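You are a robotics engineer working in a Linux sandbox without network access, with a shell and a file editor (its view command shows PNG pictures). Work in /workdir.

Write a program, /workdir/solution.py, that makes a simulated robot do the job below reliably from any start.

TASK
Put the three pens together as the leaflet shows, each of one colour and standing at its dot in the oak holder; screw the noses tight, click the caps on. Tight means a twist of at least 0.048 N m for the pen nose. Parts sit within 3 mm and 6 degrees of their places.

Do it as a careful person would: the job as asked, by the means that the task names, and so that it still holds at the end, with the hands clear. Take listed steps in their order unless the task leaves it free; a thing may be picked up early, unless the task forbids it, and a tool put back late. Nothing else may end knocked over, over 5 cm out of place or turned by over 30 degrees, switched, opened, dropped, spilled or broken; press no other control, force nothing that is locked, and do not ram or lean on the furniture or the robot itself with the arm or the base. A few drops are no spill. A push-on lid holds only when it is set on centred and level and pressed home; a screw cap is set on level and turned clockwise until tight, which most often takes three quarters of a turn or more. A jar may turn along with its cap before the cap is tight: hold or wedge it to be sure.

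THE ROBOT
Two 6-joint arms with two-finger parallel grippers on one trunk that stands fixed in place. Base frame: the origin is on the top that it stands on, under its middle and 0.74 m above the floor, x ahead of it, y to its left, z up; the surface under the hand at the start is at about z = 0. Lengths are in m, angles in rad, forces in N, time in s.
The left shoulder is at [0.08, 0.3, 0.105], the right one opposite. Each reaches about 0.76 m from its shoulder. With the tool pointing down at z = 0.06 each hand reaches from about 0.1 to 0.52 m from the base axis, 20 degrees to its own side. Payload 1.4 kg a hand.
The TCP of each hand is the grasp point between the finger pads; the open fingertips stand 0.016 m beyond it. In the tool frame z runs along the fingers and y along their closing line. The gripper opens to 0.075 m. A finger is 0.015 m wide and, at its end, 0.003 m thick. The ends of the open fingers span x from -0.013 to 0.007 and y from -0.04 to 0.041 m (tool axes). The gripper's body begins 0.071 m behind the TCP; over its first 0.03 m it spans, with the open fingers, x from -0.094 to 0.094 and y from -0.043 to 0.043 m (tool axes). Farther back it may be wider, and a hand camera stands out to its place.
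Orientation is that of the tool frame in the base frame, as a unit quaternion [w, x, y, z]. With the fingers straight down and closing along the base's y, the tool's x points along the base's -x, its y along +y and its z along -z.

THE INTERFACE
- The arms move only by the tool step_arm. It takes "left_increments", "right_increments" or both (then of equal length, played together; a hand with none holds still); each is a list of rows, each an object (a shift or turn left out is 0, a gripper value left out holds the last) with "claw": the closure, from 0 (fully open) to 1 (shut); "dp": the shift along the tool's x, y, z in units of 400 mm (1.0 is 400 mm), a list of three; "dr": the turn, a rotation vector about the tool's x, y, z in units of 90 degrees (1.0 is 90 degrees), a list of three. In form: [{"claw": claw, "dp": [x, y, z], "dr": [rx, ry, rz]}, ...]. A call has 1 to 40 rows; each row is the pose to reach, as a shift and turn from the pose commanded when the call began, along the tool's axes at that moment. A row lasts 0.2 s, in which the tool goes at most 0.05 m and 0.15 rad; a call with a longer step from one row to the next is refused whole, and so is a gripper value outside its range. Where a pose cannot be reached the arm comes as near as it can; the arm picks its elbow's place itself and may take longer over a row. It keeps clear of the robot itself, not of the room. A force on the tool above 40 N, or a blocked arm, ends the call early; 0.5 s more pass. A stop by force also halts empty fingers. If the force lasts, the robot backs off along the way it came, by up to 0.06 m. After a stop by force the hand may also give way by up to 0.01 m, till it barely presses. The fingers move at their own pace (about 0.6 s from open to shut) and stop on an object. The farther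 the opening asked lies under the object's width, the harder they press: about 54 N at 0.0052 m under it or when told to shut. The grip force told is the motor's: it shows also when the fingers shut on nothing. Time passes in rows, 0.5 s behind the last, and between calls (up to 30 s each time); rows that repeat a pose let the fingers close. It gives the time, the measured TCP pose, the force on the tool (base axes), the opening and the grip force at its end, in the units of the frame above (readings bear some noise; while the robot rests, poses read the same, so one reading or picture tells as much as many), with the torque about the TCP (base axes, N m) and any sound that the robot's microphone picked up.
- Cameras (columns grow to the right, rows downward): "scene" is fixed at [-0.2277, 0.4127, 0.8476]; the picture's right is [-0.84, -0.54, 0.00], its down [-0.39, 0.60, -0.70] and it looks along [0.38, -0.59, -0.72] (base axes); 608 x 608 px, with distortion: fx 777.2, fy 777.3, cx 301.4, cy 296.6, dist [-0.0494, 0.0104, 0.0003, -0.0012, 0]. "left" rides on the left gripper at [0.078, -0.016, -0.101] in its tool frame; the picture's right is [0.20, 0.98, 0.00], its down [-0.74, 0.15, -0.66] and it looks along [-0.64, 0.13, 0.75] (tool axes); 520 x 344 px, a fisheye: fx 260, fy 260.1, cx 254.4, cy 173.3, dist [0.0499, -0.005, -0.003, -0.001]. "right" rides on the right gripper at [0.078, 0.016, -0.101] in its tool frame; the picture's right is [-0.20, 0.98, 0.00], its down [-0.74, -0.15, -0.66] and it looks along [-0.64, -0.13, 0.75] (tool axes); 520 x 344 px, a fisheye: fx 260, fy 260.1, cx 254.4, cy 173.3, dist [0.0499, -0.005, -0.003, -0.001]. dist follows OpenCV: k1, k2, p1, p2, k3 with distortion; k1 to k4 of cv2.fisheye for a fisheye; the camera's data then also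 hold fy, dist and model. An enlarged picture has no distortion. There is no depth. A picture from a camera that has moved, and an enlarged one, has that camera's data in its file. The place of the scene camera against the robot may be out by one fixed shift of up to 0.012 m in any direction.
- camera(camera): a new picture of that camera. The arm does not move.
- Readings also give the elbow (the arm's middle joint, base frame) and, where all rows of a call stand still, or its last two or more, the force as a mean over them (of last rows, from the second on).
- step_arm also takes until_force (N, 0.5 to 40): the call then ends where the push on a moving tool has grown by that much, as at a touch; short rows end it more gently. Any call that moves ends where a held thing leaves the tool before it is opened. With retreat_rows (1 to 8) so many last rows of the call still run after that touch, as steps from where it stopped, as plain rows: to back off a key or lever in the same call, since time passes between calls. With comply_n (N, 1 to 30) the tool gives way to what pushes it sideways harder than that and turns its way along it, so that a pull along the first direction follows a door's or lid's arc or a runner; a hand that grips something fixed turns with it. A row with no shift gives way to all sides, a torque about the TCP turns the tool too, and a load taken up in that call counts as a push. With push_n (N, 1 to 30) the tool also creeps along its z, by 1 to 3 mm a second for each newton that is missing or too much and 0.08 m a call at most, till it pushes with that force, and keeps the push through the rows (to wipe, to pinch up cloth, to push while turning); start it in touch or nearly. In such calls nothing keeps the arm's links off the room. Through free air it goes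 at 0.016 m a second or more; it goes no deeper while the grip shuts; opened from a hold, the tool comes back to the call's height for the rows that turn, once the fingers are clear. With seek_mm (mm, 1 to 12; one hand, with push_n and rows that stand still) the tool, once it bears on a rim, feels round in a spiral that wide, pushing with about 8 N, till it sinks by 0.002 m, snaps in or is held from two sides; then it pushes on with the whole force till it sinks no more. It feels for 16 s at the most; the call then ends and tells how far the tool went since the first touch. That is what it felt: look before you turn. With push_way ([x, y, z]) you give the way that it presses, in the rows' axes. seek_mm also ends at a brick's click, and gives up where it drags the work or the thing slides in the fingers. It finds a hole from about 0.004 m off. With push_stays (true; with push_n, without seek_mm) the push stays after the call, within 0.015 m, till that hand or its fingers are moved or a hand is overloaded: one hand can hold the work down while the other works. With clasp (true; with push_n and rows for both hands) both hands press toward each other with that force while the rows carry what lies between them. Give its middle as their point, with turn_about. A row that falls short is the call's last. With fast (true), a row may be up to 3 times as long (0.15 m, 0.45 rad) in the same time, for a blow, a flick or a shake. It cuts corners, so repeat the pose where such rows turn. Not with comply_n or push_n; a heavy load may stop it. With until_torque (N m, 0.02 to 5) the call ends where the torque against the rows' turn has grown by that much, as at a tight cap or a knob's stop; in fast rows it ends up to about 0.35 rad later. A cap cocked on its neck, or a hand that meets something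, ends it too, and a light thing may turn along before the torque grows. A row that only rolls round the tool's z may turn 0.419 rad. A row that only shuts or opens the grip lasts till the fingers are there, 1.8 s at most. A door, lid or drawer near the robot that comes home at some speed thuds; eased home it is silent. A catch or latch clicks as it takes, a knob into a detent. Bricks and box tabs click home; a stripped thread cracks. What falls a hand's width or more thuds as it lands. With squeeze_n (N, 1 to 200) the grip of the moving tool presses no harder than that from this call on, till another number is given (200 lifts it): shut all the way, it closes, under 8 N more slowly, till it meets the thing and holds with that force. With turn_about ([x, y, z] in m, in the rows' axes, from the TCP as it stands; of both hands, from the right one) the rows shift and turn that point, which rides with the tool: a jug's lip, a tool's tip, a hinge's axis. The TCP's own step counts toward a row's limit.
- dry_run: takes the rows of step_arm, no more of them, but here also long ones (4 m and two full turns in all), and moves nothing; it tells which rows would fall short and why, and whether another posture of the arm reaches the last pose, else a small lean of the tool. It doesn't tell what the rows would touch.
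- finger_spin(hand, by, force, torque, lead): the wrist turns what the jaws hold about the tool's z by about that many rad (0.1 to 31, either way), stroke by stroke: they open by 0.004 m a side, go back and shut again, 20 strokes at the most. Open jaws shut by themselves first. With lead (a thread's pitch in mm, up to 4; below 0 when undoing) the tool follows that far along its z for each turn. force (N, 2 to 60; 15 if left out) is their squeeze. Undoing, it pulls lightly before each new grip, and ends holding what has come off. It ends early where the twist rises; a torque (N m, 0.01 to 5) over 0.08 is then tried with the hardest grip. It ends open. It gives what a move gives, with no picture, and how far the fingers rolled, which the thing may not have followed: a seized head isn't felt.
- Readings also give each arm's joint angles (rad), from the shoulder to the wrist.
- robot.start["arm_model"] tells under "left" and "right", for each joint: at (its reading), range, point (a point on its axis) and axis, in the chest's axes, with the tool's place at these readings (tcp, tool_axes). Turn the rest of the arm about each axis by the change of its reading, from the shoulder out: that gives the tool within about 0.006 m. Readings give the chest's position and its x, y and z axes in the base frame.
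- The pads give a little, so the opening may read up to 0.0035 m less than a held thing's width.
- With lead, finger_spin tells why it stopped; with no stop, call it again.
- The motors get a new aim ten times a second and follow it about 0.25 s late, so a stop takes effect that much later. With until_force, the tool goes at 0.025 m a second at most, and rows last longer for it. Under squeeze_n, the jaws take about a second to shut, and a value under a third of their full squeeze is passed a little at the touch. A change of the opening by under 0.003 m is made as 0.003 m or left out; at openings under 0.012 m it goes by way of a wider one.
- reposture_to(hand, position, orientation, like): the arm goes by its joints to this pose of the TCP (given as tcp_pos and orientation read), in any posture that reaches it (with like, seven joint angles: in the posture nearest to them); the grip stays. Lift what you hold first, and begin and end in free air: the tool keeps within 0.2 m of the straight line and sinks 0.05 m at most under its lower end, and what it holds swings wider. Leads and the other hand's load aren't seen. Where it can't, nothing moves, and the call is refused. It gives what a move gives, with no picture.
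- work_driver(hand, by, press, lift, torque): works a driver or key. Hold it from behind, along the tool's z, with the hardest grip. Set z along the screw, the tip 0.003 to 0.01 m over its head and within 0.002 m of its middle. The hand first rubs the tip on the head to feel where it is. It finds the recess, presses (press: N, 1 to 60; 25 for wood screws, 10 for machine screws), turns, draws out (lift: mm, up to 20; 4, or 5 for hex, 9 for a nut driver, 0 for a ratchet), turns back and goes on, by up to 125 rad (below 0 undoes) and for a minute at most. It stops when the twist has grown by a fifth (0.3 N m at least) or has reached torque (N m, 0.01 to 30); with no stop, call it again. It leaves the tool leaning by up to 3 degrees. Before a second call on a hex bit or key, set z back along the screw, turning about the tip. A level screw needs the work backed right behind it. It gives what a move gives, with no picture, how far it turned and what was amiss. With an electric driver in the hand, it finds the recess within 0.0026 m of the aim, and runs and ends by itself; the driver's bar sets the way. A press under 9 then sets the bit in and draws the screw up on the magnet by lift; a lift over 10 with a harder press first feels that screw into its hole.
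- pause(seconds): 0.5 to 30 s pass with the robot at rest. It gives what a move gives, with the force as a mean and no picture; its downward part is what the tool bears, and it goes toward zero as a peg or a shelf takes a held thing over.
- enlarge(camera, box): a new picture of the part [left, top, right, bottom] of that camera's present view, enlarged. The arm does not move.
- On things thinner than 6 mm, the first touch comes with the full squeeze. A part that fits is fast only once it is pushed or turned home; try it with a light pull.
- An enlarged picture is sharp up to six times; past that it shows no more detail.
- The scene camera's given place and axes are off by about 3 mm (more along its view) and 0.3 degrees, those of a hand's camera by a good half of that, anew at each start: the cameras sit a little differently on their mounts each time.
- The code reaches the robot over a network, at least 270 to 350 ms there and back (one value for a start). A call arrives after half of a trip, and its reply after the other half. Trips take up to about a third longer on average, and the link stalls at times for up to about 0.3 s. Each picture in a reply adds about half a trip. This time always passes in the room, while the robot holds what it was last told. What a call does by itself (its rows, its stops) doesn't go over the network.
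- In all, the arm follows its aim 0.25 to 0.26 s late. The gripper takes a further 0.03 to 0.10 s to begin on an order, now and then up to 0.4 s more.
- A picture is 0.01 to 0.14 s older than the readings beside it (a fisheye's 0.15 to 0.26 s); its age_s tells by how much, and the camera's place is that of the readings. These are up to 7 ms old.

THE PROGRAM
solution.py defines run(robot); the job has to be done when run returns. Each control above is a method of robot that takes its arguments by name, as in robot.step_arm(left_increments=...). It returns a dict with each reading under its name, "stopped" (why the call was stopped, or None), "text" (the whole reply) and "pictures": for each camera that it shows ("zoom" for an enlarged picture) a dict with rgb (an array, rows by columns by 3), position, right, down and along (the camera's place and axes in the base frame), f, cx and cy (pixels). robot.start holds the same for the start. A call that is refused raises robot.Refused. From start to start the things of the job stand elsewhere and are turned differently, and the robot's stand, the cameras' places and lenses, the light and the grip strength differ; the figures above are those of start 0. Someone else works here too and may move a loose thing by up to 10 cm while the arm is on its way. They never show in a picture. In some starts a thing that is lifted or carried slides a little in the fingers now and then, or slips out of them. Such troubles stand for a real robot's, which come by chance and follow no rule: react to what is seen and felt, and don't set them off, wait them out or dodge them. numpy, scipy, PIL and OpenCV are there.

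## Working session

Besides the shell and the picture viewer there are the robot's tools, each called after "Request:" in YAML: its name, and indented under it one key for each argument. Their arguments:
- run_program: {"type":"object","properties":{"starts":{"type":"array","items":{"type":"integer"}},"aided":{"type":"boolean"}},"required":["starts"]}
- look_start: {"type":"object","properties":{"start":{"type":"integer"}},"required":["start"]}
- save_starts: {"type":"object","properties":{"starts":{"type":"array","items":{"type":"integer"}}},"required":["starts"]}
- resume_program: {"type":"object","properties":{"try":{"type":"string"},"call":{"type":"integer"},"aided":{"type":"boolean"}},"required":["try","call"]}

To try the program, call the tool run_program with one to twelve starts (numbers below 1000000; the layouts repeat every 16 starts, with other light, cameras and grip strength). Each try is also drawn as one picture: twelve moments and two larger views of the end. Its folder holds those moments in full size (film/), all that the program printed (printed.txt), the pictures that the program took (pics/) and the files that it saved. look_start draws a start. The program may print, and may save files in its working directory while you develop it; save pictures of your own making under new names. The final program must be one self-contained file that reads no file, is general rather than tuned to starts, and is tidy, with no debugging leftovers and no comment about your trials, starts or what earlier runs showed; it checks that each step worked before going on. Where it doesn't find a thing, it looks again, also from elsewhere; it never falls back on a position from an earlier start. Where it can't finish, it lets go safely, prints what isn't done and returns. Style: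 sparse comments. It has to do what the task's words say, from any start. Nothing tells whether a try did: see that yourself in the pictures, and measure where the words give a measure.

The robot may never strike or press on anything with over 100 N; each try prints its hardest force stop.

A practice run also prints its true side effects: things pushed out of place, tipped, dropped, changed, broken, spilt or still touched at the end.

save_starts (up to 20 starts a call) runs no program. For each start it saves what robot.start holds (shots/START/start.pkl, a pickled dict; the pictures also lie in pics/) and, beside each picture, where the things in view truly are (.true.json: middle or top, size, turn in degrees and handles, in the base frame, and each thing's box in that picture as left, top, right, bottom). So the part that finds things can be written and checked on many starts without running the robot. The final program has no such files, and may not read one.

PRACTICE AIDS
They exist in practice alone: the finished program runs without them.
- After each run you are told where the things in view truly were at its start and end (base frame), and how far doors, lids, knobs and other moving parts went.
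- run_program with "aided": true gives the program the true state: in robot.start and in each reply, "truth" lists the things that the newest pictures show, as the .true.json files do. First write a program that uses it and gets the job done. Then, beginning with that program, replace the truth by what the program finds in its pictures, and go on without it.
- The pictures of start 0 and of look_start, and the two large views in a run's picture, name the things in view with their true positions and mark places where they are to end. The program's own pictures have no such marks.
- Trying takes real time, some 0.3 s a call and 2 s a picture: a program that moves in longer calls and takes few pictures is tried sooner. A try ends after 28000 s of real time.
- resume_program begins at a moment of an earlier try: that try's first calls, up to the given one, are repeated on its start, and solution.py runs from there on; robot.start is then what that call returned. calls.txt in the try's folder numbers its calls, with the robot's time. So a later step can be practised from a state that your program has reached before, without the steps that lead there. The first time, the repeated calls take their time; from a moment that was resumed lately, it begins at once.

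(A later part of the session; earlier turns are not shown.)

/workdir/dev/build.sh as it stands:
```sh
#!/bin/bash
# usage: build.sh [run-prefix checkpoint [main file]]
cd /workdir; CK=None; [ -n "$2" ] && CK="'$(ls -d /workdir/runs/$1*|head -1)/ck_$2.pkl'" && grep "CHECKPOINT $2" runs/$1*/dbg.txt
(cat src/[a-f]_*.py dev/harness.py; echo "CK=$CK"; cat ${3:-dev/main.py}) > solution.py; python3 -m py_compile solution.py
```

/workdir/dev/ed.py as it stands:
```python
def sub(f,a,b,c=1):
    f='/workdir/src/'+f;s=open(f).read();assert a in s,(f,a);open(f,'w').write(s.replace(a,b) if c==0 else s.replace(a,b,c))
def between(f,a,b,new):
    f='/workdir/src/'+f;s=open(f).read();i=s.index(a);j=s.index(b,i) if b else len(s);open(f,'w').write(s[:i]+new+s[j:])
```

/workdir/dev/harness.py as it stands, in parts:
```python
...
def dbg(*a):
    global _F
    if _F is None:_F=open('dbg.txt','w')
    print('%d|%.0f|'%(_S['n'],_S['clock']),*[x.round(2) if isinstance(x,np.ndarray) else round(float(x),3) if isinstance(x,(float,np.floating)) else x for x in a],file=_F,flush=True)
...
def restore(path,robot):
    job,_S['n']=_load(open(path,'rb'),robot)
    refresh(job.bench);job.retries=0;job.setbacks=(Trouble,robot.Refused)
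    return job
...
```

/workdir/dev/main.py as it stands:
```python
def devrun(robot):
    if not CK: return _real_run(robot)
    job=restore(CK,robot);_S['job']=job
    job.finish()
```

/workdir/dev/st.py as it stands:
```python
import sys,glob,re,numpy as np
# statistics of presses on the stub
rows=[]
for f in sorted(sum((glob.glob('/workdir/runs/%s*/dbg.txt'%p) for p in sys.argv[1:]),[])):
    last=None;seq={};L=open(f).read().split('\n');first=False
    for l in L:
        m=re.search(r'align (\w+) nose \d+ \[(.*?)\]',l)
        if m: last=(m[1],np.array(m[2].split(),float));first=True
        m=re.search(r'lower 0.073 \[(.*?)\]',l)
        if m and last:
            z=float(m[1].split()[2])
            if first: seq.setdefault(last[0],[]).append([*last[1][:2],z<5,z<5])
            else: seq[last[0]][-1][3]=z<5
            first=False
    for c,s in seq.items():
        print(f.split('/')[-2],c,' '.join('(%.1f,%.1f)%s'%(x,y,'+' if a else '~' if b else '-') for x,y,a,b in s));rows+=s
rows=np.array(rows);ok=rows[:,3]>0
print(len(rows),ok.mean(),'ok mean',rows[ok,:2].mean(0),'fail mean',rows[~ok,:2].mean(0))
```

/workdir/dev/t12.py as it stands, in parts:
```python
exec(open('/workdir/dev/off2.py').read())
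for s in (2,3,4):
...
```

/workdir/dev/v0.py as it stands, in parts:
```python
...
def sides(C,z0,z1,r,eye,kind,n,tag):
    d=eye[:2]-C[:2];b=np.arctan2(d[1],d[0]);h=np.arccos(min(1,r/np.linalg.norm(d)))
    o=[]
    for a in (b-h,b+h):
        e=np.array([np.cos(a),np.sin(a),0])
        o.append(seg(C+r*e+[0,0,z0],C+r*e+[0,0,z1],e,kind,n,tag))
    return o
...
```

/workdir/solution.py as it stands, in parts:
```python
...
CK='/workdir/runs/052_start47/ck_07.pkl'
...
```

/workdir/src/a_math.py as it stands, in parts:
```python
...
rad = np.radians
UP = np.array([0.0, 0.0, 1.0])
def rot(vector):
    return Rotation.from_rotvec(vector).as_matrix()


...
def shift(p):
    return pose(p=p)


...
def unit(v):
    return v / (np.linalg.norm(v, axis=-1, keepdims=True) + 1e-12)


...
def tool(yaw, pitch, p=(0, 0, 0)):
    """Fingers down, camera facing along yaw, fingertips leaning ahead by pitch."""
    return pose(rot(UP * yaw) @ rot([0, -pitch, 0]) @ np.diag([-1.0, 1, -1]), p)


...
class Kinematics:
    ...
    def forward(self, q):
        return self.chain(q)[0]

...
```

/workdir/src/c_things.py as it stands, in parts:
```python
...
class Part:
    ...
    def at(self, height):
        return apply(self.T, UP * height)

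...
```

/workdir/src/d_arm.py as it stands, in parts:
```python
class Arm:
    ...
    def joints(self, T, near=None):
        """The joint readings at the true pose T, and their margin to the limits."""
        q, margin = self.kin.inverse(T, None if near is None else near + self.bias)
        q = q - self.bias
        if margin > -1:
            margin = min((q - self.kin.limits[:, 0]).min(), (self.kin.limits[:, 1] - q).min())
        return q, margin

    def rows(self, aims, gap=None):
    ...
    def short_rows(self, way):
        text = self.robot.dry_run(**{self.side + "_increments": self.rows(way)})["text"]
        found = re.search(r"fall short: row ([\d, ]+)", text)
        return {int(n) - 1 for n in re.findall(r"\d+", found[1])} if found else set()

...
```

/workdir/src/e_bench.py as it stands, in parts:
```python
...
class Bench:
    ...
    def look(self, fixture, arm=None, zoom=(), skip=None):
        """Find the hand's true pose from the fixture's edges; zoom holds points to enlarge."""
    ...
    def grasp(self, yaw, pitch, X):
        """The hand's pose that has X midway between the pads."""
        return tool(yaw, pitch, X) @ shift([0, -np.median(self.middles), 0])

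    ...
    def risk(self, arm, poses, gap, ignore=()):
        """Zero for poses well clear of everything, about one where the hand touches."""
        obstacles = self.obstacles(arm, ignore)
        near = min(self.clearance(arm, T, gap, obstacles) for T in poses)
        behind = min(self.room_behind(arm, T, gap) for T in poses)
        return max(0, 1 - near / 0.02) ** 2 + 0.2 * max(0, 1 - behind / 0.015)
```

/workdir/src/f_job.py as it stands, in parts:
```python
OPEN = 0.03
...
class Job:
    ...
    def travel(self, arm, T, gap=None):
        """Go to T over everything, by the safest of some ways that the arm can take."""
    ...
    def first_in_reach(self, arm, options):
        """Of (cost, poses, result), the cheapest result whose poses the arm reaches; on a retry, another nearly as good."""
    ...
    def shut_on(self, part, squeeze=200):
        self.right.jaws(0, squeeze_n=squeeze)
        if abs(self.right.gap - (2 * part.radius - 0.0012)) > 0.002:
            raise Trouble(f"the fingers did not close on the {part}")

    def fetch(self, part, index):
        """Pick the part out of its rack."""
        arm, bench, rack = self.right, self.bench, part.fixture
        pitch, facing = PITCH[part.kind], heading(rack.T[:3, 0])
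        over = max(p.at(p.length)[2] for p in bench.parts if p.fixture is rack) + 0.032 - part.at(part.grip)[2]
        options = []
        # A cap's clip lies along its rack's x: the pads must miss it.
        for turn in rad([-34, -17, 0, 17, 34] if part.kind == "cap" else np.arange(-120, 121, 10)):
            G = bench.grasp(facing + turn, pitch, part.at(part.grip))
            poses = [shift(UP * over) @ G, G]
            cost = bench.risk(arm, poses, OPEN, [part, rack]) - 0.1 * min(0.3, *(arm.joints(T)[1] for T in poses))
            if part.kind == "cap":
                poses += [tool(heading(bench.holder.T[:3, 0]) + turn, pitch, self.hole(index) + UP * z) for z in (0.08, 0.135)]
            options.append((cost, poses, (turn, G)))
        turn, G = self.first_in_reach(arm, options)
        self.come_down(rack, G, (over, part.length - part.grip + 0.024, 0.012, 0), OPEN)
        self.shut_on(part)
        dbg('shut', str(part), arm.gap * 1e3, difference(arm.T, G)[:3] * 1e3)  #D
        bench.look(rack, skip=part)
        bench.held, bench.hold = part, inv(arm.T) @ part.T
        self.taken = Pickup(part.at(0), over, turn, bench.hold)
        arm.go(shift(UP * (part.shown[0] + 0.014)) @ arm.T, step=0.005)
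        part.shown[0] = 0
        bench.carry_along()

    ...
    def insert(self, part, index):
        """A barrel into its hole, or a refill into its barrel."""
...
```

Request:
resume_program:
  try: "052_start47"
  call: 525

```text
start 47: the program ran to its end; ended at 917 s after 88 calls; force stops 0; side effects: none; picture: runs/053_start47/film.png
truly, at the start (base frame, m): pen barrel middle [0.217, 0.075, 0.043], turned -90.0 degrees; pen refill middle [0.153, 0.025, 0.057], turned -90.0 degrees; pen barrel middle [0.217, 0.025, 0.043], turned -90.0 degrees; pen refill middle [0.153, 0.075, 0.057], turned -90.0 degrees; pen barrel middle [0.217, 0.125, 0.043], turned -90.0 degrees; pen refill middle [0.153, 0.125, 0.057], turned -90.0 degrees; pen nose middle [0.153, -0.445, 0.03], turned -90.0 degrees; pen cap middle [0.218, -0.395, 0.042], turned -90.0 degrees; pen nose middle [0.153, -0.345, 0.03], turned -90.0 degrees; pen cap middle [0.218, -0.345, 0.042], turned -90.0 degrees; pen nose middle [0.153, -0.395, 0.03], turned -90.0 degrees; pen cap middle [0.218, -0.445, 0.042], turned -90.0 degrees; magazine file middle [0.475, -0.68, 0.155], turned -92.0 degrees; leaflet middle [0.476, -0.234, 0.133], turned -87.0 degrees
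truly, at the end (base frame, m): pen barrel middle [0.193, -0.095, 0.044], turned -90.0 degrees; pen refill middle [0.193, -0.095, 0.062], turned -110.0 degrees; pen barrel middle [0.193, -0.16, 0.044], turned -90.0 degrees; pen refill middle [0.193, -0.16, 0.062], turned -158.0 degrees; pen barrel middle [0.193, -0.225, 0.044], turned -18.0 degrees; pen refill middle [0.193, -0.225, 0.062], turned 15.0 degrees; pen nose middle [0.153, -0.445, 0.03], turned -90.0 degrees; pen cap middle [0.218, -0.395, 0.042], turned -90.0 degrees; pen nose middle [0.153, -0.345, 0.03], turned -90.0 degrees; pen cap middle [0.218, -0.345, 0.042], turned -90.0 degrees; pen nose middle [0.193, -0.225, 0.09], turned -142.0 degrees; pen cap middle [0.218, -0.445, 0.042], turned -90.0 degrees; leaflet middle [0.476, -0.234, 0.133], turned -87.0 degrees
```

```bash
cd /workdir; cut -c1-600 runs/053_start47/dbg.txt; sed -n '/CHECKPOINT 06/,/shut/p' runs/052_start47/dbg.txt | grep -v settled | cut -c1-130; grep -h "choice right" runs/05[12]*/dbg.txt | awk '{print $NF}' | sort | uniq -c;  grep -H "choice right" runs/0{45,48,51,52}*/dbg.txt | awk '$NF<0.008' | cut -c6-110; grep -h -A2 arranged runs/052*/dbg.txt | grep -v "CHECK\|^--" | paste - - - | sed 's/  */ /g' | cut -c1-170
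```

```text
525|0| bias [-0.72  1.63 -0.93 -0.12 -1.34 -0.91] [ 140.58 -344.28   12.  ]
525|0| -30
533|0| -20 -120:r0.6/m0.04/s-1 -105:r0.6/m0.05/s-1 -90:r0.5/m0.06/s-1 60:r1.0/m0.05/s-1
545|0| -10 -135:r0.0/m0.03/s-1 -120:r0.0/m0.06/s-1 -105:r0.0/m0.08/s-1 -90:r0.3/m0.09/s-1 60:r0.5/m0.06/s-1 75:r0.3/m0.04/s-1
567|0| 0 -135:r0.0/m0.03/s-1 -120:r0.0/m0.07/s-1 -105:r0.0/m0.09/s-1 -90:r0.0/m0.12/s-1 -75:r0.5/m0.13/s-1 -60:r0.4/m0.15/s-1 -45:r0.8/m0.15/s-1 0:r0.7/m0.15/s-1 45:r1.2/m0.09/s-1 60:r0.3/m0.07/s-1 75:r0.1/m0.03/s-1
593|0| 10 -120:r0.2/m0.04/s-1 -105:r0.3/m0.09/s-1 -90:r0.0/m0.13/s-1 -75:r0.1/m0.16/s-1 -60:r0.0/m0.18/s-1 -45:r0.4/m0.20/s-1 -30:r0.5/m0.20/s-1 -15:r0.2/m0.19/s-1 0:r0.1/m0.18/s-1 15:r0.2/m0.16/s-1 30:r0.5/m0.12/s-1 45:r0.7/m0.08/s-1 60:r0.1/m0.04/s-1
613|0| 20 -90:r0.1/m0.10/s-1 -75:r0.0/m0.16/s-1 -60:r0.0/m0.20/s-1 -45:r0.1/m0.23/s-1 -30:r0.1/m0.24/s-1 -15:r0.0/m0.23/s-1 0:r0.0/m0.19/s-1 15:r0.0/m0.15/s-1 30:r0.1/m0.09/s-1 45:r0.3/m0.03/s-1
613|0| real time 16.236 cpu 1.956
326|509| CHECKPOINT 06 call 326
327|509| choice right 0.362 -86.487 [ 141.9  -394.29  103.  ] 0.008
328|509| travel right [ 0.14 -0.39  0.1 ] cost 0.034 34 top 0.169
330|519|   look right cap rack True 0.685 400 [-5.18 -6.92  1.52  0.24 -0.18 -0.68]
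332|522|   look right cap rack False 0.692 457 [-0.99  0.5   0.98  0.16  0.04  0.29]
334|524|   look right cap rack False 0.723 436 [-0.27  0.23  0.65 -0.05 -0.19  0.17]
336|526|   look right cap rack False 0.7 410 [-0.06  0.16 -0.25  0.07 -0.01  0.11]
338|531| shut green nose 10.9 [-0.02  0.21  0.81]
    438 0.008
13|26| arranged [-0. 0.16 0.26 0.48 -0.66 1.03] [[ 181.71 -154.74 1.82]	 [ 178.6 80.93 1.57]	 [ 182.27 -395.01 1.71]] 1.417
13|26| arranged [-0.02 0.43 -0.46 -1.38 -0.4 0.02] [[ 194.27 -158.9 1.01]	 [ 194.78 76.37 0.9 ]	 [ 193.87 -393.93 0.9 ]] 2.144
13|26| arranged [-0.04 0.87 -0.12 0.06 -1.41 -0.01] [[ 188.58 -153.16 2.61]	 [ 183.83 83.14 2.39]	 [ 188.63 -394.71 2.45]] 1.857
13|25| arranged [-0.03 0.23 0.81 1.5 1.79 -2.75] [[ 178.86 -162.06 -0.83]	 [ 181.89 73.19 -1.08]	 [ 177.64 -401.36 -0.75]] 1.923
13|25| arranged [-0.12 0.84 -0.14 -1.59 -1.81 -0.96] [[ 193.11 -156.7 0.94]	 [ 190.39 79.41 0.73]	 [ 192.44 -392.79 1.09]] 3.344
13|24| arranged [-0.03 0.65 0.34 2.02 0.06 -0.36] [[ 177.17 -155.79 1.71]	 [ 176.57 79.95 1.46]	 [ 178.5 -395.48 1.77]] 1.807
13|25| arranged [-0.02 0.76 -0.11 0.27 -1.13 -0.28] [[ 185. -156.53 3.38]	 [ 182.53 79.71 3.13]	 [ 175.59 -392.22 3.52]] 1.692
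13|27| arranged [-0.03 0.76 -0.73 -0.87 0.11 -0.22] [[ 193.92 -157.64 0.83]	 [ 193.39 77.92 0.66]	 [ 192.64 -396.65 0.67]] 2.262
13|26| arranged [ 0. 0.36 0.08 -0.26 2. -2.54] [[ 188.13 -163.71 -0.86]	 [ 191.24 71.62 -0.99]	 [ 187.6 -399.76 -0.84]] 1.712
13|25| arranged [-0.02 0.57 0.64 2.4 1.4 -1.24] [[ 175.69 -160.24 -0.07]	 [ 176.32 75.76 -0.18]	 [ 173.96 -402.19 -0.12]] 1.316
13|25| arranged [-0.02 0.54 0.92 1.03 -1.33 1.86] [[ 179.84 -153.82 1.68]	 [ 178.18 82.57 1.37]	 [ 177.63 -392.64 1.58]] 1.639
```

```bash
cd /workdir; python3 - <<'E'
import pickle,numpy as np,glob,re
np.set_printoptions(precision=1,suppress=True)
out=[]
for d in sorted(glob.glob('/workdir/runs/0[45][582 1]_start*')):
    try: t=open(d+'/dbg.txt').read();L=pickle.load(open(d+'/log.pkl','rb'))
    except Exception: continue
    r={}
    for c in ('red','green'):
        m=re.search(r'(\d+)\|\d+\| shut %s nose'%c,t)
        if m:
            p=np.array([x for x in L if x[0]==int(m[1])][0][3]['right_tcp_pos'])*1e3
            r[c]=p
    if 'red' in r: out.append('%s:%.0f/%.0f/%.0f'%(d[-2:].strip('t'),np.hypot(r['red'][0]-80,r['red'][1]+300),r['red'][2],r['green'][0]))
    elif r: print(d,r)
print(*out)
E
cat > dev/main_opt.py <<'E'
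KEEP=OVERLAYS=False
def devrun(robot):
    job=restore(CK,robot);_S['job']=job
    arm,bench=job.right,job.bench
    part=bench.part('nose','red');rack=part.fixture
    G=bench.grasp(rad(-58),0,part.at(part.grip));dbg('read',arm.kin.forward(arm.joints(G)[0])[:3,3]*1e3,arm.kin.base)
    arm.bias*=0
    for z in (0.034,0.103):
      for pitch in (-15,0,10,20):
        out=[]
        for yaw in (-120,-90,-60,-30,0,60):
            rs=np.arange(0.12,0.045,-0.003)
            way=[arm.joints(tool(rad(-32),rad(10),arm.kin.base+rot(UP*rad(-32))@[0.2,0,0.1]))[0]]
            J=[arm.joints(tool(rad(yaw),rad(pitch),arm.kin.base+rot(UP*rad(-32))@[r,0,z])) for r in rs]
            way+=[j[0] for j in J]
            text=robot.dry_run(right_increments=arm.rows(way))['text']
            s=sorted(x for x in arm.short_rows(way) if x>0)
            why=re.search(r'\(row \d+: (.{22})',text)
            out.append('%d:%s%s'%(yaw,'%.0f'%(rs[s[0]-1]*1e3) if s else '<', why[1][-5:] if why else ''))
        dbg(z,pitch,*out)
E
dev/build.sh 052_start47 07 dev/main_opt.py
```

```text
/workdir/runs/052_start47 {'green': array([ 145.5, -393.2,   34. ])}
10:85/35/146 11:91/40/153 12:82/38/156 13:82/33/149 14:86/34/146 5:90/36/158 8:84/37/148 9:82/38/153 16:86/36/149 17:86/32/150 18:84/34/155 19:88/36/150 20:84/32/153 22:92/35/149 23:82/39/142 24:87/34/148 25:82/32/152 26:83/33/146 27:94/34/153 28:84/37/156 29:83/35/149 30:88/34/145 31:82/31/146 32:85/33/149 33:86/35/151 34:84/35/154 35:88/36/148 40:85/34/147 41:82/32/153 42:84/34/146 43:92/36/154 45:81/34/149 46:88/35/146 52:84/32/153 53:90/36/157 54:93/36/150 55:85/36/142
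525|886| CHECKPOINT 07 call 525
```

Request:
resume_program:
  try: "052_start47"
  call: 525

```text
start 47: the program ran to its end; ended at 921 s after 96 calls; force stops 0; side effects: none; picture: runs/054_start47/film.png
truly, at the start (base frame, m): pen barrel middle [0.217, 0.075, 0.043], turned -90.0 degrees; pen refill middle [0.153, 0.025, 0.057], turned -90.0 degrees; pen barrel middle [0.217, 0.025, 0.043], turned -90.0 degrees; pen refill middle [0.153, 0.075, 0.057], turned -90.0 degrees; pen barrel middle [0.217, 0.125, 0.043], turned -90.0 degrees; pen refill middle [0.153, 0.125, 0.057], turned -90.0 degrees; pen nose middle [0.153, -0.445, 0.03], turned -90.0 degrees; pen cap middle [0.218, -0.395, 0.042], turned -90.0 degrees; pen nose middle [0.153, -0.345, 0.03], turned -90.0 degrees; pen cap middle [0.218, -0.345, 0.042], turned -90.0 degrees; pen nose middle [0.153, -0.395, 0.03], turned -90.0 degrees; pen cap middle [0.218, -0.445, 0.042], turned -90.0 degrees; magazine file middle [0.475, -0.68, 0.155], turned -92.0 degrees; leaflet middle [0.476, -0.234, 0.133], turned -87.0 degrees
truly, at the end (base frame, m): pen barrel middle [0.193, -0.095, 0.044], turned -90.0 degrees; pen refill middle [0.193, -0.095, 0.062], turned -110.0 degrees; pen barrel middle [0.193, -0.16, 0.044], turned -90.0 degrees; pen refill middle [0.193, -0.16, 0.062], turned -158.0 degrees; pen barrel middle [0.193, -0.225, 0.044], turned -18.0 degrees; pen refill middle [0.193, -0.225, 0.062], turned 15.0 degrees; pen nose middle [0.153, -0.445, 0.03], turned -90.0 degrees; pen cap middle [0.218, -0.395, 0.042], turned -90.0 degrees; pen nose middle [0.153, -0.345, 0.03], turned -90.0 degrees; pen cap middle [0.218, -0.345, 0.042], turned -90.0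 degrees; pen nose middle [0.193, -0.225, 0.09], turned -142.0 degrees; pen cap middle [0.218, -0.445, 0.042], turned -90.0 degrees; leaflet middle [0.476, -0.234, 0.133], turned -87.0 degrees
```

```bash
cd /workdir; cut -c1-300 runs/054_start47/dbg.txt
```

```text
525|0| read [ 135.29 -344.82   32.38] [ 0.06 -0.3   0.  ]
537|0| 0.034 -15 -120:105t the -90:84t the -60:75t the -30:120t the 0:120t the 60:99t the
549|0| 0.034 0 -120:108t the -90:99t the -60:81t the -30:120t the 0:120t the 60:105t the
561|0| 0.034 10 -120:108t the -90:108t the -60:111t the -30:120t the 0:120t the 60:105t the
573|0| 0.034 20 -120:108t the -90:114t the -60:120t the -30:120t the 0:120t the 60:105t the
585|0| 0.103 -15 -120:81t the -90:84t the -60:81t the -30:84t the 0:81t the 60:81t the
597|0| 0.103 0 -120:84t the -90:87t the -60:78t the -30:102t the 0:81t the 60:84t the
609|0| 0.103 10 -120:87t the -90:87t the -60:81t the -30:120t the 0:81t the 60:87t the
621|0| 0.103 20 -120:93d (1  -90:90t the -60:81t the -30:120t the 0:120t the 60:96d (1 
621|0| real time 28.63 cpu 3.412
```

```bash
cd /workdir; cat > /tmp/e.py <<'E'
import sys; sys.path.insert(0,'/workdir/dev')
from ed import *
sub('f_job.py','''        if abs(self.right.gap - (2 * part.radius - 0.0012)) > 0.002:
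''','''        if not 2 * part.radius - 0.0035 < self.right.gap < 2 * part.sides[0][0] + 0.0008:
''')
sub('f_job.py','''        turn, G = self.first_in_reach(arm, options)
''','''        if self.retries:
            beyond = shift(0.025 * unit((part.at(0) - arm.kin.base) * [1, 1, 0]))
            lookouts = [(cost, beyond @ poses[0]) for cost, poses, _ in options]
            self.travel(arm, self.first_in_reach(arm, [(c + bench.risk(arm, [T], OPEN), [T], T) for c, T in lookouts]), OPEN)
            bench.look(rack)
        turn, G = self.first_in_reach(arm, options)
''')
E
python3 /tmp/e.py; python3 dev/marg.py 052 | grep -v "^-side\|^-up\|^count\|cannot reach\|did not close"; python3 dev/st.py 052 | awk '{printf "%s ", NF-2} END{print $0}'; grep -h SPLIT runs/052*/dbg.txt | head -5; dev/build.sh 052_start47 07
```

```text
-choice left 127 med -0.22 -0.34@52:704 -0.28@40:1024 -0.28@41:1086
-choice right 246 med -0.00 -0.49@53:973 -0.47@43:986 -0.46@45:975
-travel left 193 med -0.02 -0.03@40:192 -0.03@40:215 -0.03@40:37
-travel right 261 med -0.02 -0.38@54:753 -0.27@43:723 -0.20@53:763
-turns 92 med -4.33 -6.67@54:999 -6.33@54:986 -6.00@46:1058
band 327 med 0.33 0.19@47:212 0.20@47:218 0.20@54:196
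gain 92 med 0.07 0.03@46:980 0.03@54:895 0.04@54:908
look left holder 628 med 0.97 0.75@52:675 0.82@42:1180 0.82@52:645
look right barrel rack 330 med 0.98 0.69@42:81 0.73@47:80 0.74@40:68
look right cap rack 285 med 0.75 0.58@45:764 0.62@55:316 0.62@42:857
look right holder 938 med 0.98 0.79@42:111 0.80@43:97 0.81@42:179
sight left barrel 312 med 0.94 0.62@40:199 0.62@45:226 0.66@52:201
sight left cap 69 med 0.84 0.56@46:1146 0.58@41:1071 0.60@43:1019
sight left nose 229 med 0.95 0.76@46:1138 0.77@46:562 0.77@46:806
sight left refill 180 med 1.00 0.84@46:343 0.90@47:313 0.91@43:731
sight right barrel 279 med 0.86 0.60@55:52 0.67@41:168 0.68@40:92
sight right cap 42 med 0.78 0.60@42:1133 0.64@42:1091 0.67@42:1086
sight right nose 200 med 1.00 0.64@47:359 0.70@54:328 0.73@42:1091
sight right refill 147 med 0.94 0.75@54:334 0.76@45:780 0.77@42:387
2 1 1 1 2 3 2 1 1 1 1 3 1 1 1 1 1 1 1 1 1 1 2 1 1 2 1 3 3 1 8 43 0.6976744186046512 ok mean [-0.028      -0.06166667] fail mean [-0.10692308 -0.03384615]
519|897|   SPLIT 2 20 [ 0.02  0.02 -0.01 -0.01 -0.   -0.12]
525|886| CHECKPOINT 07 call 525
```

Request:
resume_program:
  try: "052_start47"
  call: 525

```text
start 47: the program ran to its end; ended at 1872 s after 658 calls; force stops 0; side effects: none; picture: runs/055_start47/film.png
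truly, at the start (base frame, m): pen barrel middle [0.217, 0.075, 0.043], turned -90.0 degrees; pen refill middle [0.153, 0.025, 0.057], turned -90.0 degrees; pen barrel middle [0.217, 0.025, 0.043], turned -90.0 degrees; pen refill middle [0.153, 0.075, 0.057], turned -90.0 degrees; pen barrel middle [0.217, 0.125, 0.043], turned -90.0 degrees; pen refill middle [0.153, 0.125, 0.057], turned -90.0 degrees; pen nose middle [0.153, -0.445, 0.03], turned -90.0 degrees; pen cap middle [0.218, -0.395, 0.042], turned -90.0 degrees; pen nose middle [0.153, -0.345, 0.03], turned -90.0 degrees; pen cap middle [0.218, -0.345, 0.042], turned -90.0 degrees; pen nose middle [0.153, -0.395, 0.03], turned -90.0 degrees; pen cap middle [0.218, -0.445, 0.042], turned -90.0 degrees; magazine file middle [0.475, -0.68, 0.155], turned -92.0 degrees; leaflet middle [0.476, -0.234, 0.133], turned -87.0 degrees
truly, at the end (base frame, m): pen barrel middle [0.193, -0.095, 0.044], turned 166.0 degrees; pen barrel middle [0.193, -0.16, 0.044], turned 167.0 degrees; pen barrel middle [0.193, -0.225, 0.044], turned -18.0 degrees; pen nose middle [0.193, -0.095, 0.09], turned -105.0 degrees; pen cap middle [0.194, -0.095, 0.105], turned -91.0 degrees; pen nose middle [0.193, -0.16, 0.09], turned -118.0 degrees; pen cap middle [0.194, -0.16, 0.105], turned -90.0 degrees; pen nose middle [0.193, -0.225, 0.09], turned -142.0 degrees; pen cap middle [0.194, -0.225, 0.105], turned -89.0 degrees; leaflet middle [0.476, -0.234, 0.133], turned -87.0 degrees; magazine file middle [0.475, -0.68, 0.155], turned -92.0 degrees
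Trouble with the red nose: the right arm cannot reach that place
All three pens are assembled.
```

```bash
cd /workdir && wc -l src/*.py && cat dev/build.sh && cat src/a_math.py src/b_vision.py
```

```text
  120 src/a_math.py
  194 src/b_vision.py
  154 src/c_things.py
  222 src/d_arm.py
  252 src/e_bench.py
  514 src/f_job.py
 1456 total
#!/bin/bash
# usage: build.sh [run-prefix checkpoint [main file]]
cd /workdir; CK=None; [ -n "$2" ] && CK="'$(ls -d /workdir/runs/$1*|head -1)/ck_$2.pkl'" && grep "CHECKPOINT $2" runs/$1*/dbg.txt
(cat src/[a-f]_*.py dev/harness.py; echo "CK=$CK"; cat ${3:-dev/main.py}) > solution.py; python3 -m py_compile solution.py
"""Assemble three ballpoint pens in the oak holder: barrels, refills, noses, caps.

The joint readings are too rough for these fits, so the hand camera's true pose
is found by fitting the outlines of the holder, the racks and the parts.
"""
import collections
import contextlib
import itertools
import re

import cv2
import numpy as np
from scipy.optimize import least_squares
from scipy.spatial.transform import Rotation

rad = np.radians
UP = np.array([0.0, 0.0, 1.0])


def rot(vector):
    return Rotation.from_rotvec(vector).as_matrix()


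def rotvec(matrix):
    return Rotation.from_matrix(matrix).as_rotvec()


def pose(R=np.eye(3), p=(0, 0, 0)):
    T = np.eye(4)
    T[:3, :3], T[:3, 3] = R, p
    return T


def shift(p):
    return pose(p=p)


def inv(T):
    return pose(T[:3, :3].T, -T[:3, :3].T @ T[:3, 3])


def apply(T, X):
    return np.asarray(X) @ T[:3, :3].T + T[:3, 3]


def unit(v):
    return v / (np.linalg.norm(v, axis=-1, keepdims=True) + 1e-12)


def nudge(x):
    return pose(rot(x[3:6]), x[:3])


def difference(A, B):
    return np.r_[A[:3, 3] - B[:3, 3], rotvec(A[:3, :3] @ B[:3, :3].T)]


def nearest_rotation(columns):
    U, _, V = np.linalg.svd(np.array(columns, float).T)
    return U @ V


def swing(a, b):
    """The shortest rotation that takes the unit vector a to b."""
    axis = np.cross(a, b)
    return rot(unit(axis) * np.arctan2(np.linalg.norm(axis), a @ b))


def tool(yaw, pitch, p=(0, 0, 0)):
    """Fingers down, camera facing along yaw, fingertips leaning ahead by pitch."""
    return pose(rot(UP * yaw) @ rot([0, -pitch, 0]) @ np.diag([-1.0, 1, -1]), p)


def heading(v):
    return np.arctan2(v[1], v[0])


class Trouble(Exception):
    pass


class Kinematics:
    def __init__(self, start, side):
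        model = start["arm_model"][side]
        used = [i for i, a in enumerate(model["axis"]) if np.linalg.norm(a) > 0.5]
        chest = pose(np.array(start["chest axes"]).T, start["chest position"])
        self.rest = np.array(model["at"])[used]
        self.limits = np.array(model["range"])[used]
        self.points = apply(chest, np.array(model["point"])[used])
        self.axes = unit(np.array(model["axis"])[used] @ chest[:3, :3].T)
        self.tcp = chest @ pose(nearest_rotation(model["tool_axes"]), model["tcp"])
        self.base = self.points[0] * [1, 1, 0]

    def chain(self, q):
        R, p, axes, points = np.eye(3), np.zeros(3), [], []
        for axis, point, turn in zip(self.axes, self.points, rot(self.axes * (q - self.rest)[:, None])):
            axes.append(R @ axis)
            points.append(R @ point + p)
            p = p + R @ (point - turn @ point)
            R = R @ turn
        return pose(R, p) @ self.tcp, np.array(axes), np.array(points)

    def forward(self, q):
        return self.chain(q)[0]

    def inverse(self, T, q=None):
        """Joint angles for T and their least margin to a limit (negative if out of reach)."""
        if q is None:
            q = np.array([heading(T[:3, 3] - self.base) * self.axes[0, 2], 0.1, 1.8, 1.1, 1.57, 0.0])
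        for _ in range(30):
            now, axes, points = self.chain(q)
            error = difference(T, now)
            if np.abs(error).max() < 1e-6:
                return q, min((q - self.limits[:, 0]).min(), (self.limits[:, 1] - q).min())
            J = np.vstack([np.cross(axes, now[:3, 3] - points).T, axes.T])
            step = np.linalg.solve(J.T @ J + 1e-7 * np.eye(6), J.T @ error)
            q = q + step * min(1, 0.5 / np.abs(step).max())
        return q, -1.0


COLOURS = ("red", "green", "blue")


class View:
    """A picture and its lens; T is the camera's pose as the robot reads it."""

    def __init__(self, picture):
        self.rgb = picture["rgb"].astype(np.float32)
        self.f = np.array([picture["f"], picture.get("fy", picture["f"])])
        self.c = np.array([picture["cx"], picture["cy"]])
        self.model, self.dist = picture.get("model"), picture.get("dist")
        self.T = pose(nearest_rotation([picture[k] for k in ("right", "down", "along")]), picture["position"])

    def pixels(self, X):
        r = np.hypot(X[..., 0], X[..., 1]) + 1e-12
        if self.model == "fisheye":
            angle = np.arctan2(r, X[..., 2])
            scale = angle * np.polyval([*self.dist[::-1], 1], angle ** 2) / r
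        else:
            scale = 1 / np.maximum(X[..., 2], 1e-3)
            if self.model:
                scale = scale * np.polyval([self.dist[1], self.dist[0], 1], (r * scale) ** 2)
        return X[..., :2] * scale[..., None] * self.f + self.c

    def rays(self, uv):
        xy = (np.asarray(uv, float) - self.c) / self.f
        want = np.linalg.norm(xy, axis=-1, keepdims=True)
        r = want
        if self.model == "fisheye":
            for _ in range(6):
                r = want / np.polyval([*self.dist[::-1], 1], r ** 2)
            return np.concatenate([unit(xy) * np.sin(r), np.cos(r)], -1)
        for _ in range(6 if self.model else 0):
            r = want / np.polyval([self.dist[1], self.dist[0], 1], r ** 2)
        return unit(np.concatenate([unit(xy) * r, np.ones_like(r)], -1))

    def shows(self, uv, border=4):
        return ((uv >= border) & (uv < np.array(self.rgb.shape[1::-1]) - 1 - border)).all(-1)

    def colours(self, uv):
        uv = uv.astype(np.float32)
        return cv2.remap(self.rgb, uv[..., 0], uv[..., 1], cv2.INTER_LINEAR, borderMode=cv2.BORDER_REPLICATE)


def tint(rgb, kind):
    """How much each colour is of that kind."""
    r, g, b = np.moveaxis(rgb, -1, 0)
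    total = r + g + b + 25
    if kind == "red":
        return (r - np.maximum(g, b)) / total
    if kind == "green":
        return 1.6 * (g - np.maximum(r, b)) / total
    if kind == "blue":
        return 1.15 * (b - np.maximum(r, g)) / total
    if kind == "oak":
        return (r - b) / 250
    return -0.4 * np.log(total) * (kind == "dark")


def contrast(step):
    """The worth of a sharp step in colour; glossy parts mirror what is around them at their edges."""
    size = np.linalg.norm(step, axis=-1)
    return 0.2 * size / (size + 16)


class Outline:
    """Points on visible edges, each with its tangent, outward way and the look of its inner side."""

    def __init__(self):
        self.X, self.along, self.out = (np.zeros((0, 3)) for _ in range(3))
        self.kind = np.zeros(0, "U5")

    def add(self, X, along, out, kind):
        self.X = np.vstack([self.X, X])
        self.along = np.vstack([self.along, np.broadcast_to(along, X.shape)])
        self.out = np.vstack([self.out, np.broadcast_to(out, X.shape)])
        self.kind = np.r_[self.kind, np.broadcast_to(kind, len(X))]

    def line(self, P, Q, out, kind, count):
        P, Q = np.asarray(P, float), np.asarray(Q, float)
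        self.add(P + (Q - P) * (np.arange(count)[:, None] + 0.5) / count, unit(Q - P), out, kind)

    def arc(self, centre, radius, middle, half, sign, kind, count):
        a = middle + half * (2 * (np.arange(count) + 0.5) / count - 1)
        e = np.c_[np.cos(a), np.sin(a), 0 * a]
        self.add(np.asarray(centre) + radius * e, np.cross(UP, e), sign * e, kind)

    def normals(self, view, T):
        uv, along, out = (view.pixels(apply(T, self.X + 1e-4 * way)) for way in (0, self.along, self.out))
        normal = unit(along - uv)[:, ::-1] * [1, -1]
        return normal * np.sign(((out - uv) * normal).sum(1))[:, None]

    def join(self, other, T=np.eye(4), keep=slice(None)):
        R = T[:3, :3].T
        self.add(apply(T, other.X[keep]), other.along[keep] @ R, other.out[keep] @ R, other.kind[keep])
        return self


def find_edges(view, T, outline, reach):
    """Search across the outline, placed at T in the camera's frame, for its edges.

    Gives the points found, their pixels and normals, and how many were in view.
    """
    X = apply(T, outline.X)
    uv = view.pixels(X)
    seen = view.shows(uv) & (X[:, 2] > 0.02) & ((outline.kind != "steel") | (not view.model))
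    if not seen.any():
        return np.zeros((0, 3)), np.zeros((0, 2)), np.zeros((0, 2)), 0
    X, uv, kinds = outline.X[seen], uv[seen], outline.kind[seen]
    normal = outline.normals(view, T)[seen]
    along = normal[:, ::-1] * [1, -1]
    s = np.arange(-reach - 3, reach + 3.01, 0.5)
    line = uv[:, None] + normal[:, None] * s[:, None]
    profile = sum(view.colours(line + along[:, None] * k) for k in (-1, 0, 1)) / 3
    like = np.zeros(profile.shape[:2])
    for kind in set(kinds):
        like[kinds == kind] = tint(profile[kinds == kind], kind)
    drop = (like[:, 2:-10] + like[:, 4:-8] - like[:, 8:-4] - like[:, 10:-2]) / 2
    if not view.model:
        glossy = np.isin(kinds, (*COLOURS, "steel"))
        drop[glossy] = 0.3 * np.maximum(drop[glossy], 0) + contrast(profile[glossy, 3:-9] - profile[glossy, 9:-3])
    best = np.argmax(drop * (1 - 0.3 * (s[6:-6] / reach) ** 2), 1)
    rows = np.arange(len(X))
    window = profile[rows[:, None], best[:, None] + np.arange(13)]
    outer = window[:, -3:].mean(1)
    step = window[:, :3].mean(1) - outer
    mix = ((window[:, 2:-2] - outer[:, None]) * step[:, None]).sum(2) / ((step ** 2).sum(1)[:, None] + 1e-6)
    offset = s[best + 6] + (np.clip(mix, -0.3, 1.3).sum(1) - 4.5) / 2
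    good = (drop[rows, best] > 0.06) & (np.linalg.norm(step, axis=1) > (12 if view.model else 7))
    return X[good], (uv + normal * offset[:, None])[good], normal[good], len(X)


def fit(views, T, outline_for, prior, reaches, zoom_gain=2):
    """Fit an object's pose T in the camera's frame to its edges.

    Gives the pose, the share of the outline in view that matches, and the number of matches.
    """
    for reach in reaches:
        outline = outline_for(T)
        wide = [reach * (zoom_gain if reach > 2 and not v.model else 1) for v in views]
        found = [find_edges(v, T, outline, w) for v, w in zip(views, wide)]
        scale = np.concatenate([np.full(len(f[0]), max(0.5 if v.model else 1.2, w / 3)) for v, f, w in zip(views, found, wide)])

        def errors(U):
            misses = [((v.pixels(apply(U, X)) - uv) * n).sum(1) for v, (X, uv, n, _) in zip(views, found)]
            return np.r_[np.concatenate(misses) / scale, prior(U)]

        for _ in range(3):
            r = errors(T)
            J = np.array([errors(T @ nudge(d)) - r for d in 1e-6 * np.eye(6)]).T / 1e-6
            weight = np.ones(len(r))
            weight[:len(scale)] = (1 + r[:len(scale)] ** 2) ** -1.5
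            T = T @ nudge(-np.linalg.solve(J.T @ (J * weight[:, None]), J.T @ (weight * r)))
    matches = int((np.abs(errors(T)[:len(scale)]) < 1.8).sum())
    return T, matches / max(1, sum(f[3] for f in found)), matches


def best_place(view, starts, outline, colour, span):
    """Of the poses, each moved across the picture by up to span, the one that puts a part's outline on its edges."""
    image = cv2.GaussianBlur(np.dstack([view.rgb, np.clip(tint(view.rgb, colour), 0, 0.25)]), (0, 0), 1.2)
    reach = span * view.f[0] / np.linalg.norm(starts[0][:3, 3])
    steps = np.linspace(-reach, reach, min(101, 2 * int(reach / 1.5) + 3))
    shifts = np.stack(np.meshgrid(steps, steps), -1).reshape(-1, 2)
    found = []
    for rank, T in enumerate(starts):
        uv, normal = view.pixels(apply(T, outline.X)), outline.normals(view, T)
        spots = (uv + shifts[:, None]).astype(np.float32)
        inner, outer, core = (cv2.remap(image, spots + (far * normal).astype(np.float32), None, cv2.INTER_LINEAR,
                                        borderMode=cv2.BORDER_REPLICATE) for far in (-2, 2, -10))
        edge = contrast((inner - outer)[..., :3]) + 0.3 * (inner + core - 2 * outer)[..., 3] * (outline.kind == colour)
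        weight = np.where(outline.along[:, 2] > 0.95, 1, 2)
        score = edge @ weight * (1 - 0.1 * (shifts ** 2).sum(1) / reach ** 2 - 0.003 * rank)
        turn = swing(*view.rays([uv.mean(0), uv.mean(0) + shifts[np.argmax(score)]]))
        found.append((score.max(), pose(turn) @ T))
    return max(found, key=lambda f: f[0])[1]


def best_turn(view, marks, span, roll=0.0):
    """The camera turn, within span, that puts the coloured marks (camera frame) on their colours."""
    maps = {}
    for kind in {kind for _, kind in marks}:
        mask = cv2.dilate(np.clip((tint(view.rgb, kind) - 0.15) * 8, 0, 1), np.ones((3, 3)))
        maps[kind] = cv2.GaussianBlur(mask, (0, 0), 2.5)
    steps = np.arange(-span, span + 1e-6, rad(0.6))
    grid = np.array(np.meshgrid(steps, steps, np.linspace(-roll, roll, 5 if roll else 1))).reshape(3, -1).T
    turns = rot(grid)
    score = -20 * (grid ** 2).sum(1)
    for X, kind in marks:
        uv = np.round(view.pixels(turns @ X)).astype(int)
        seen = view.shows(uv, 0)
        score[seen] += maps[kind][uv[seen, 1], uv[seen, 0]]
    return pose(turns[np.argmax(score)])
```

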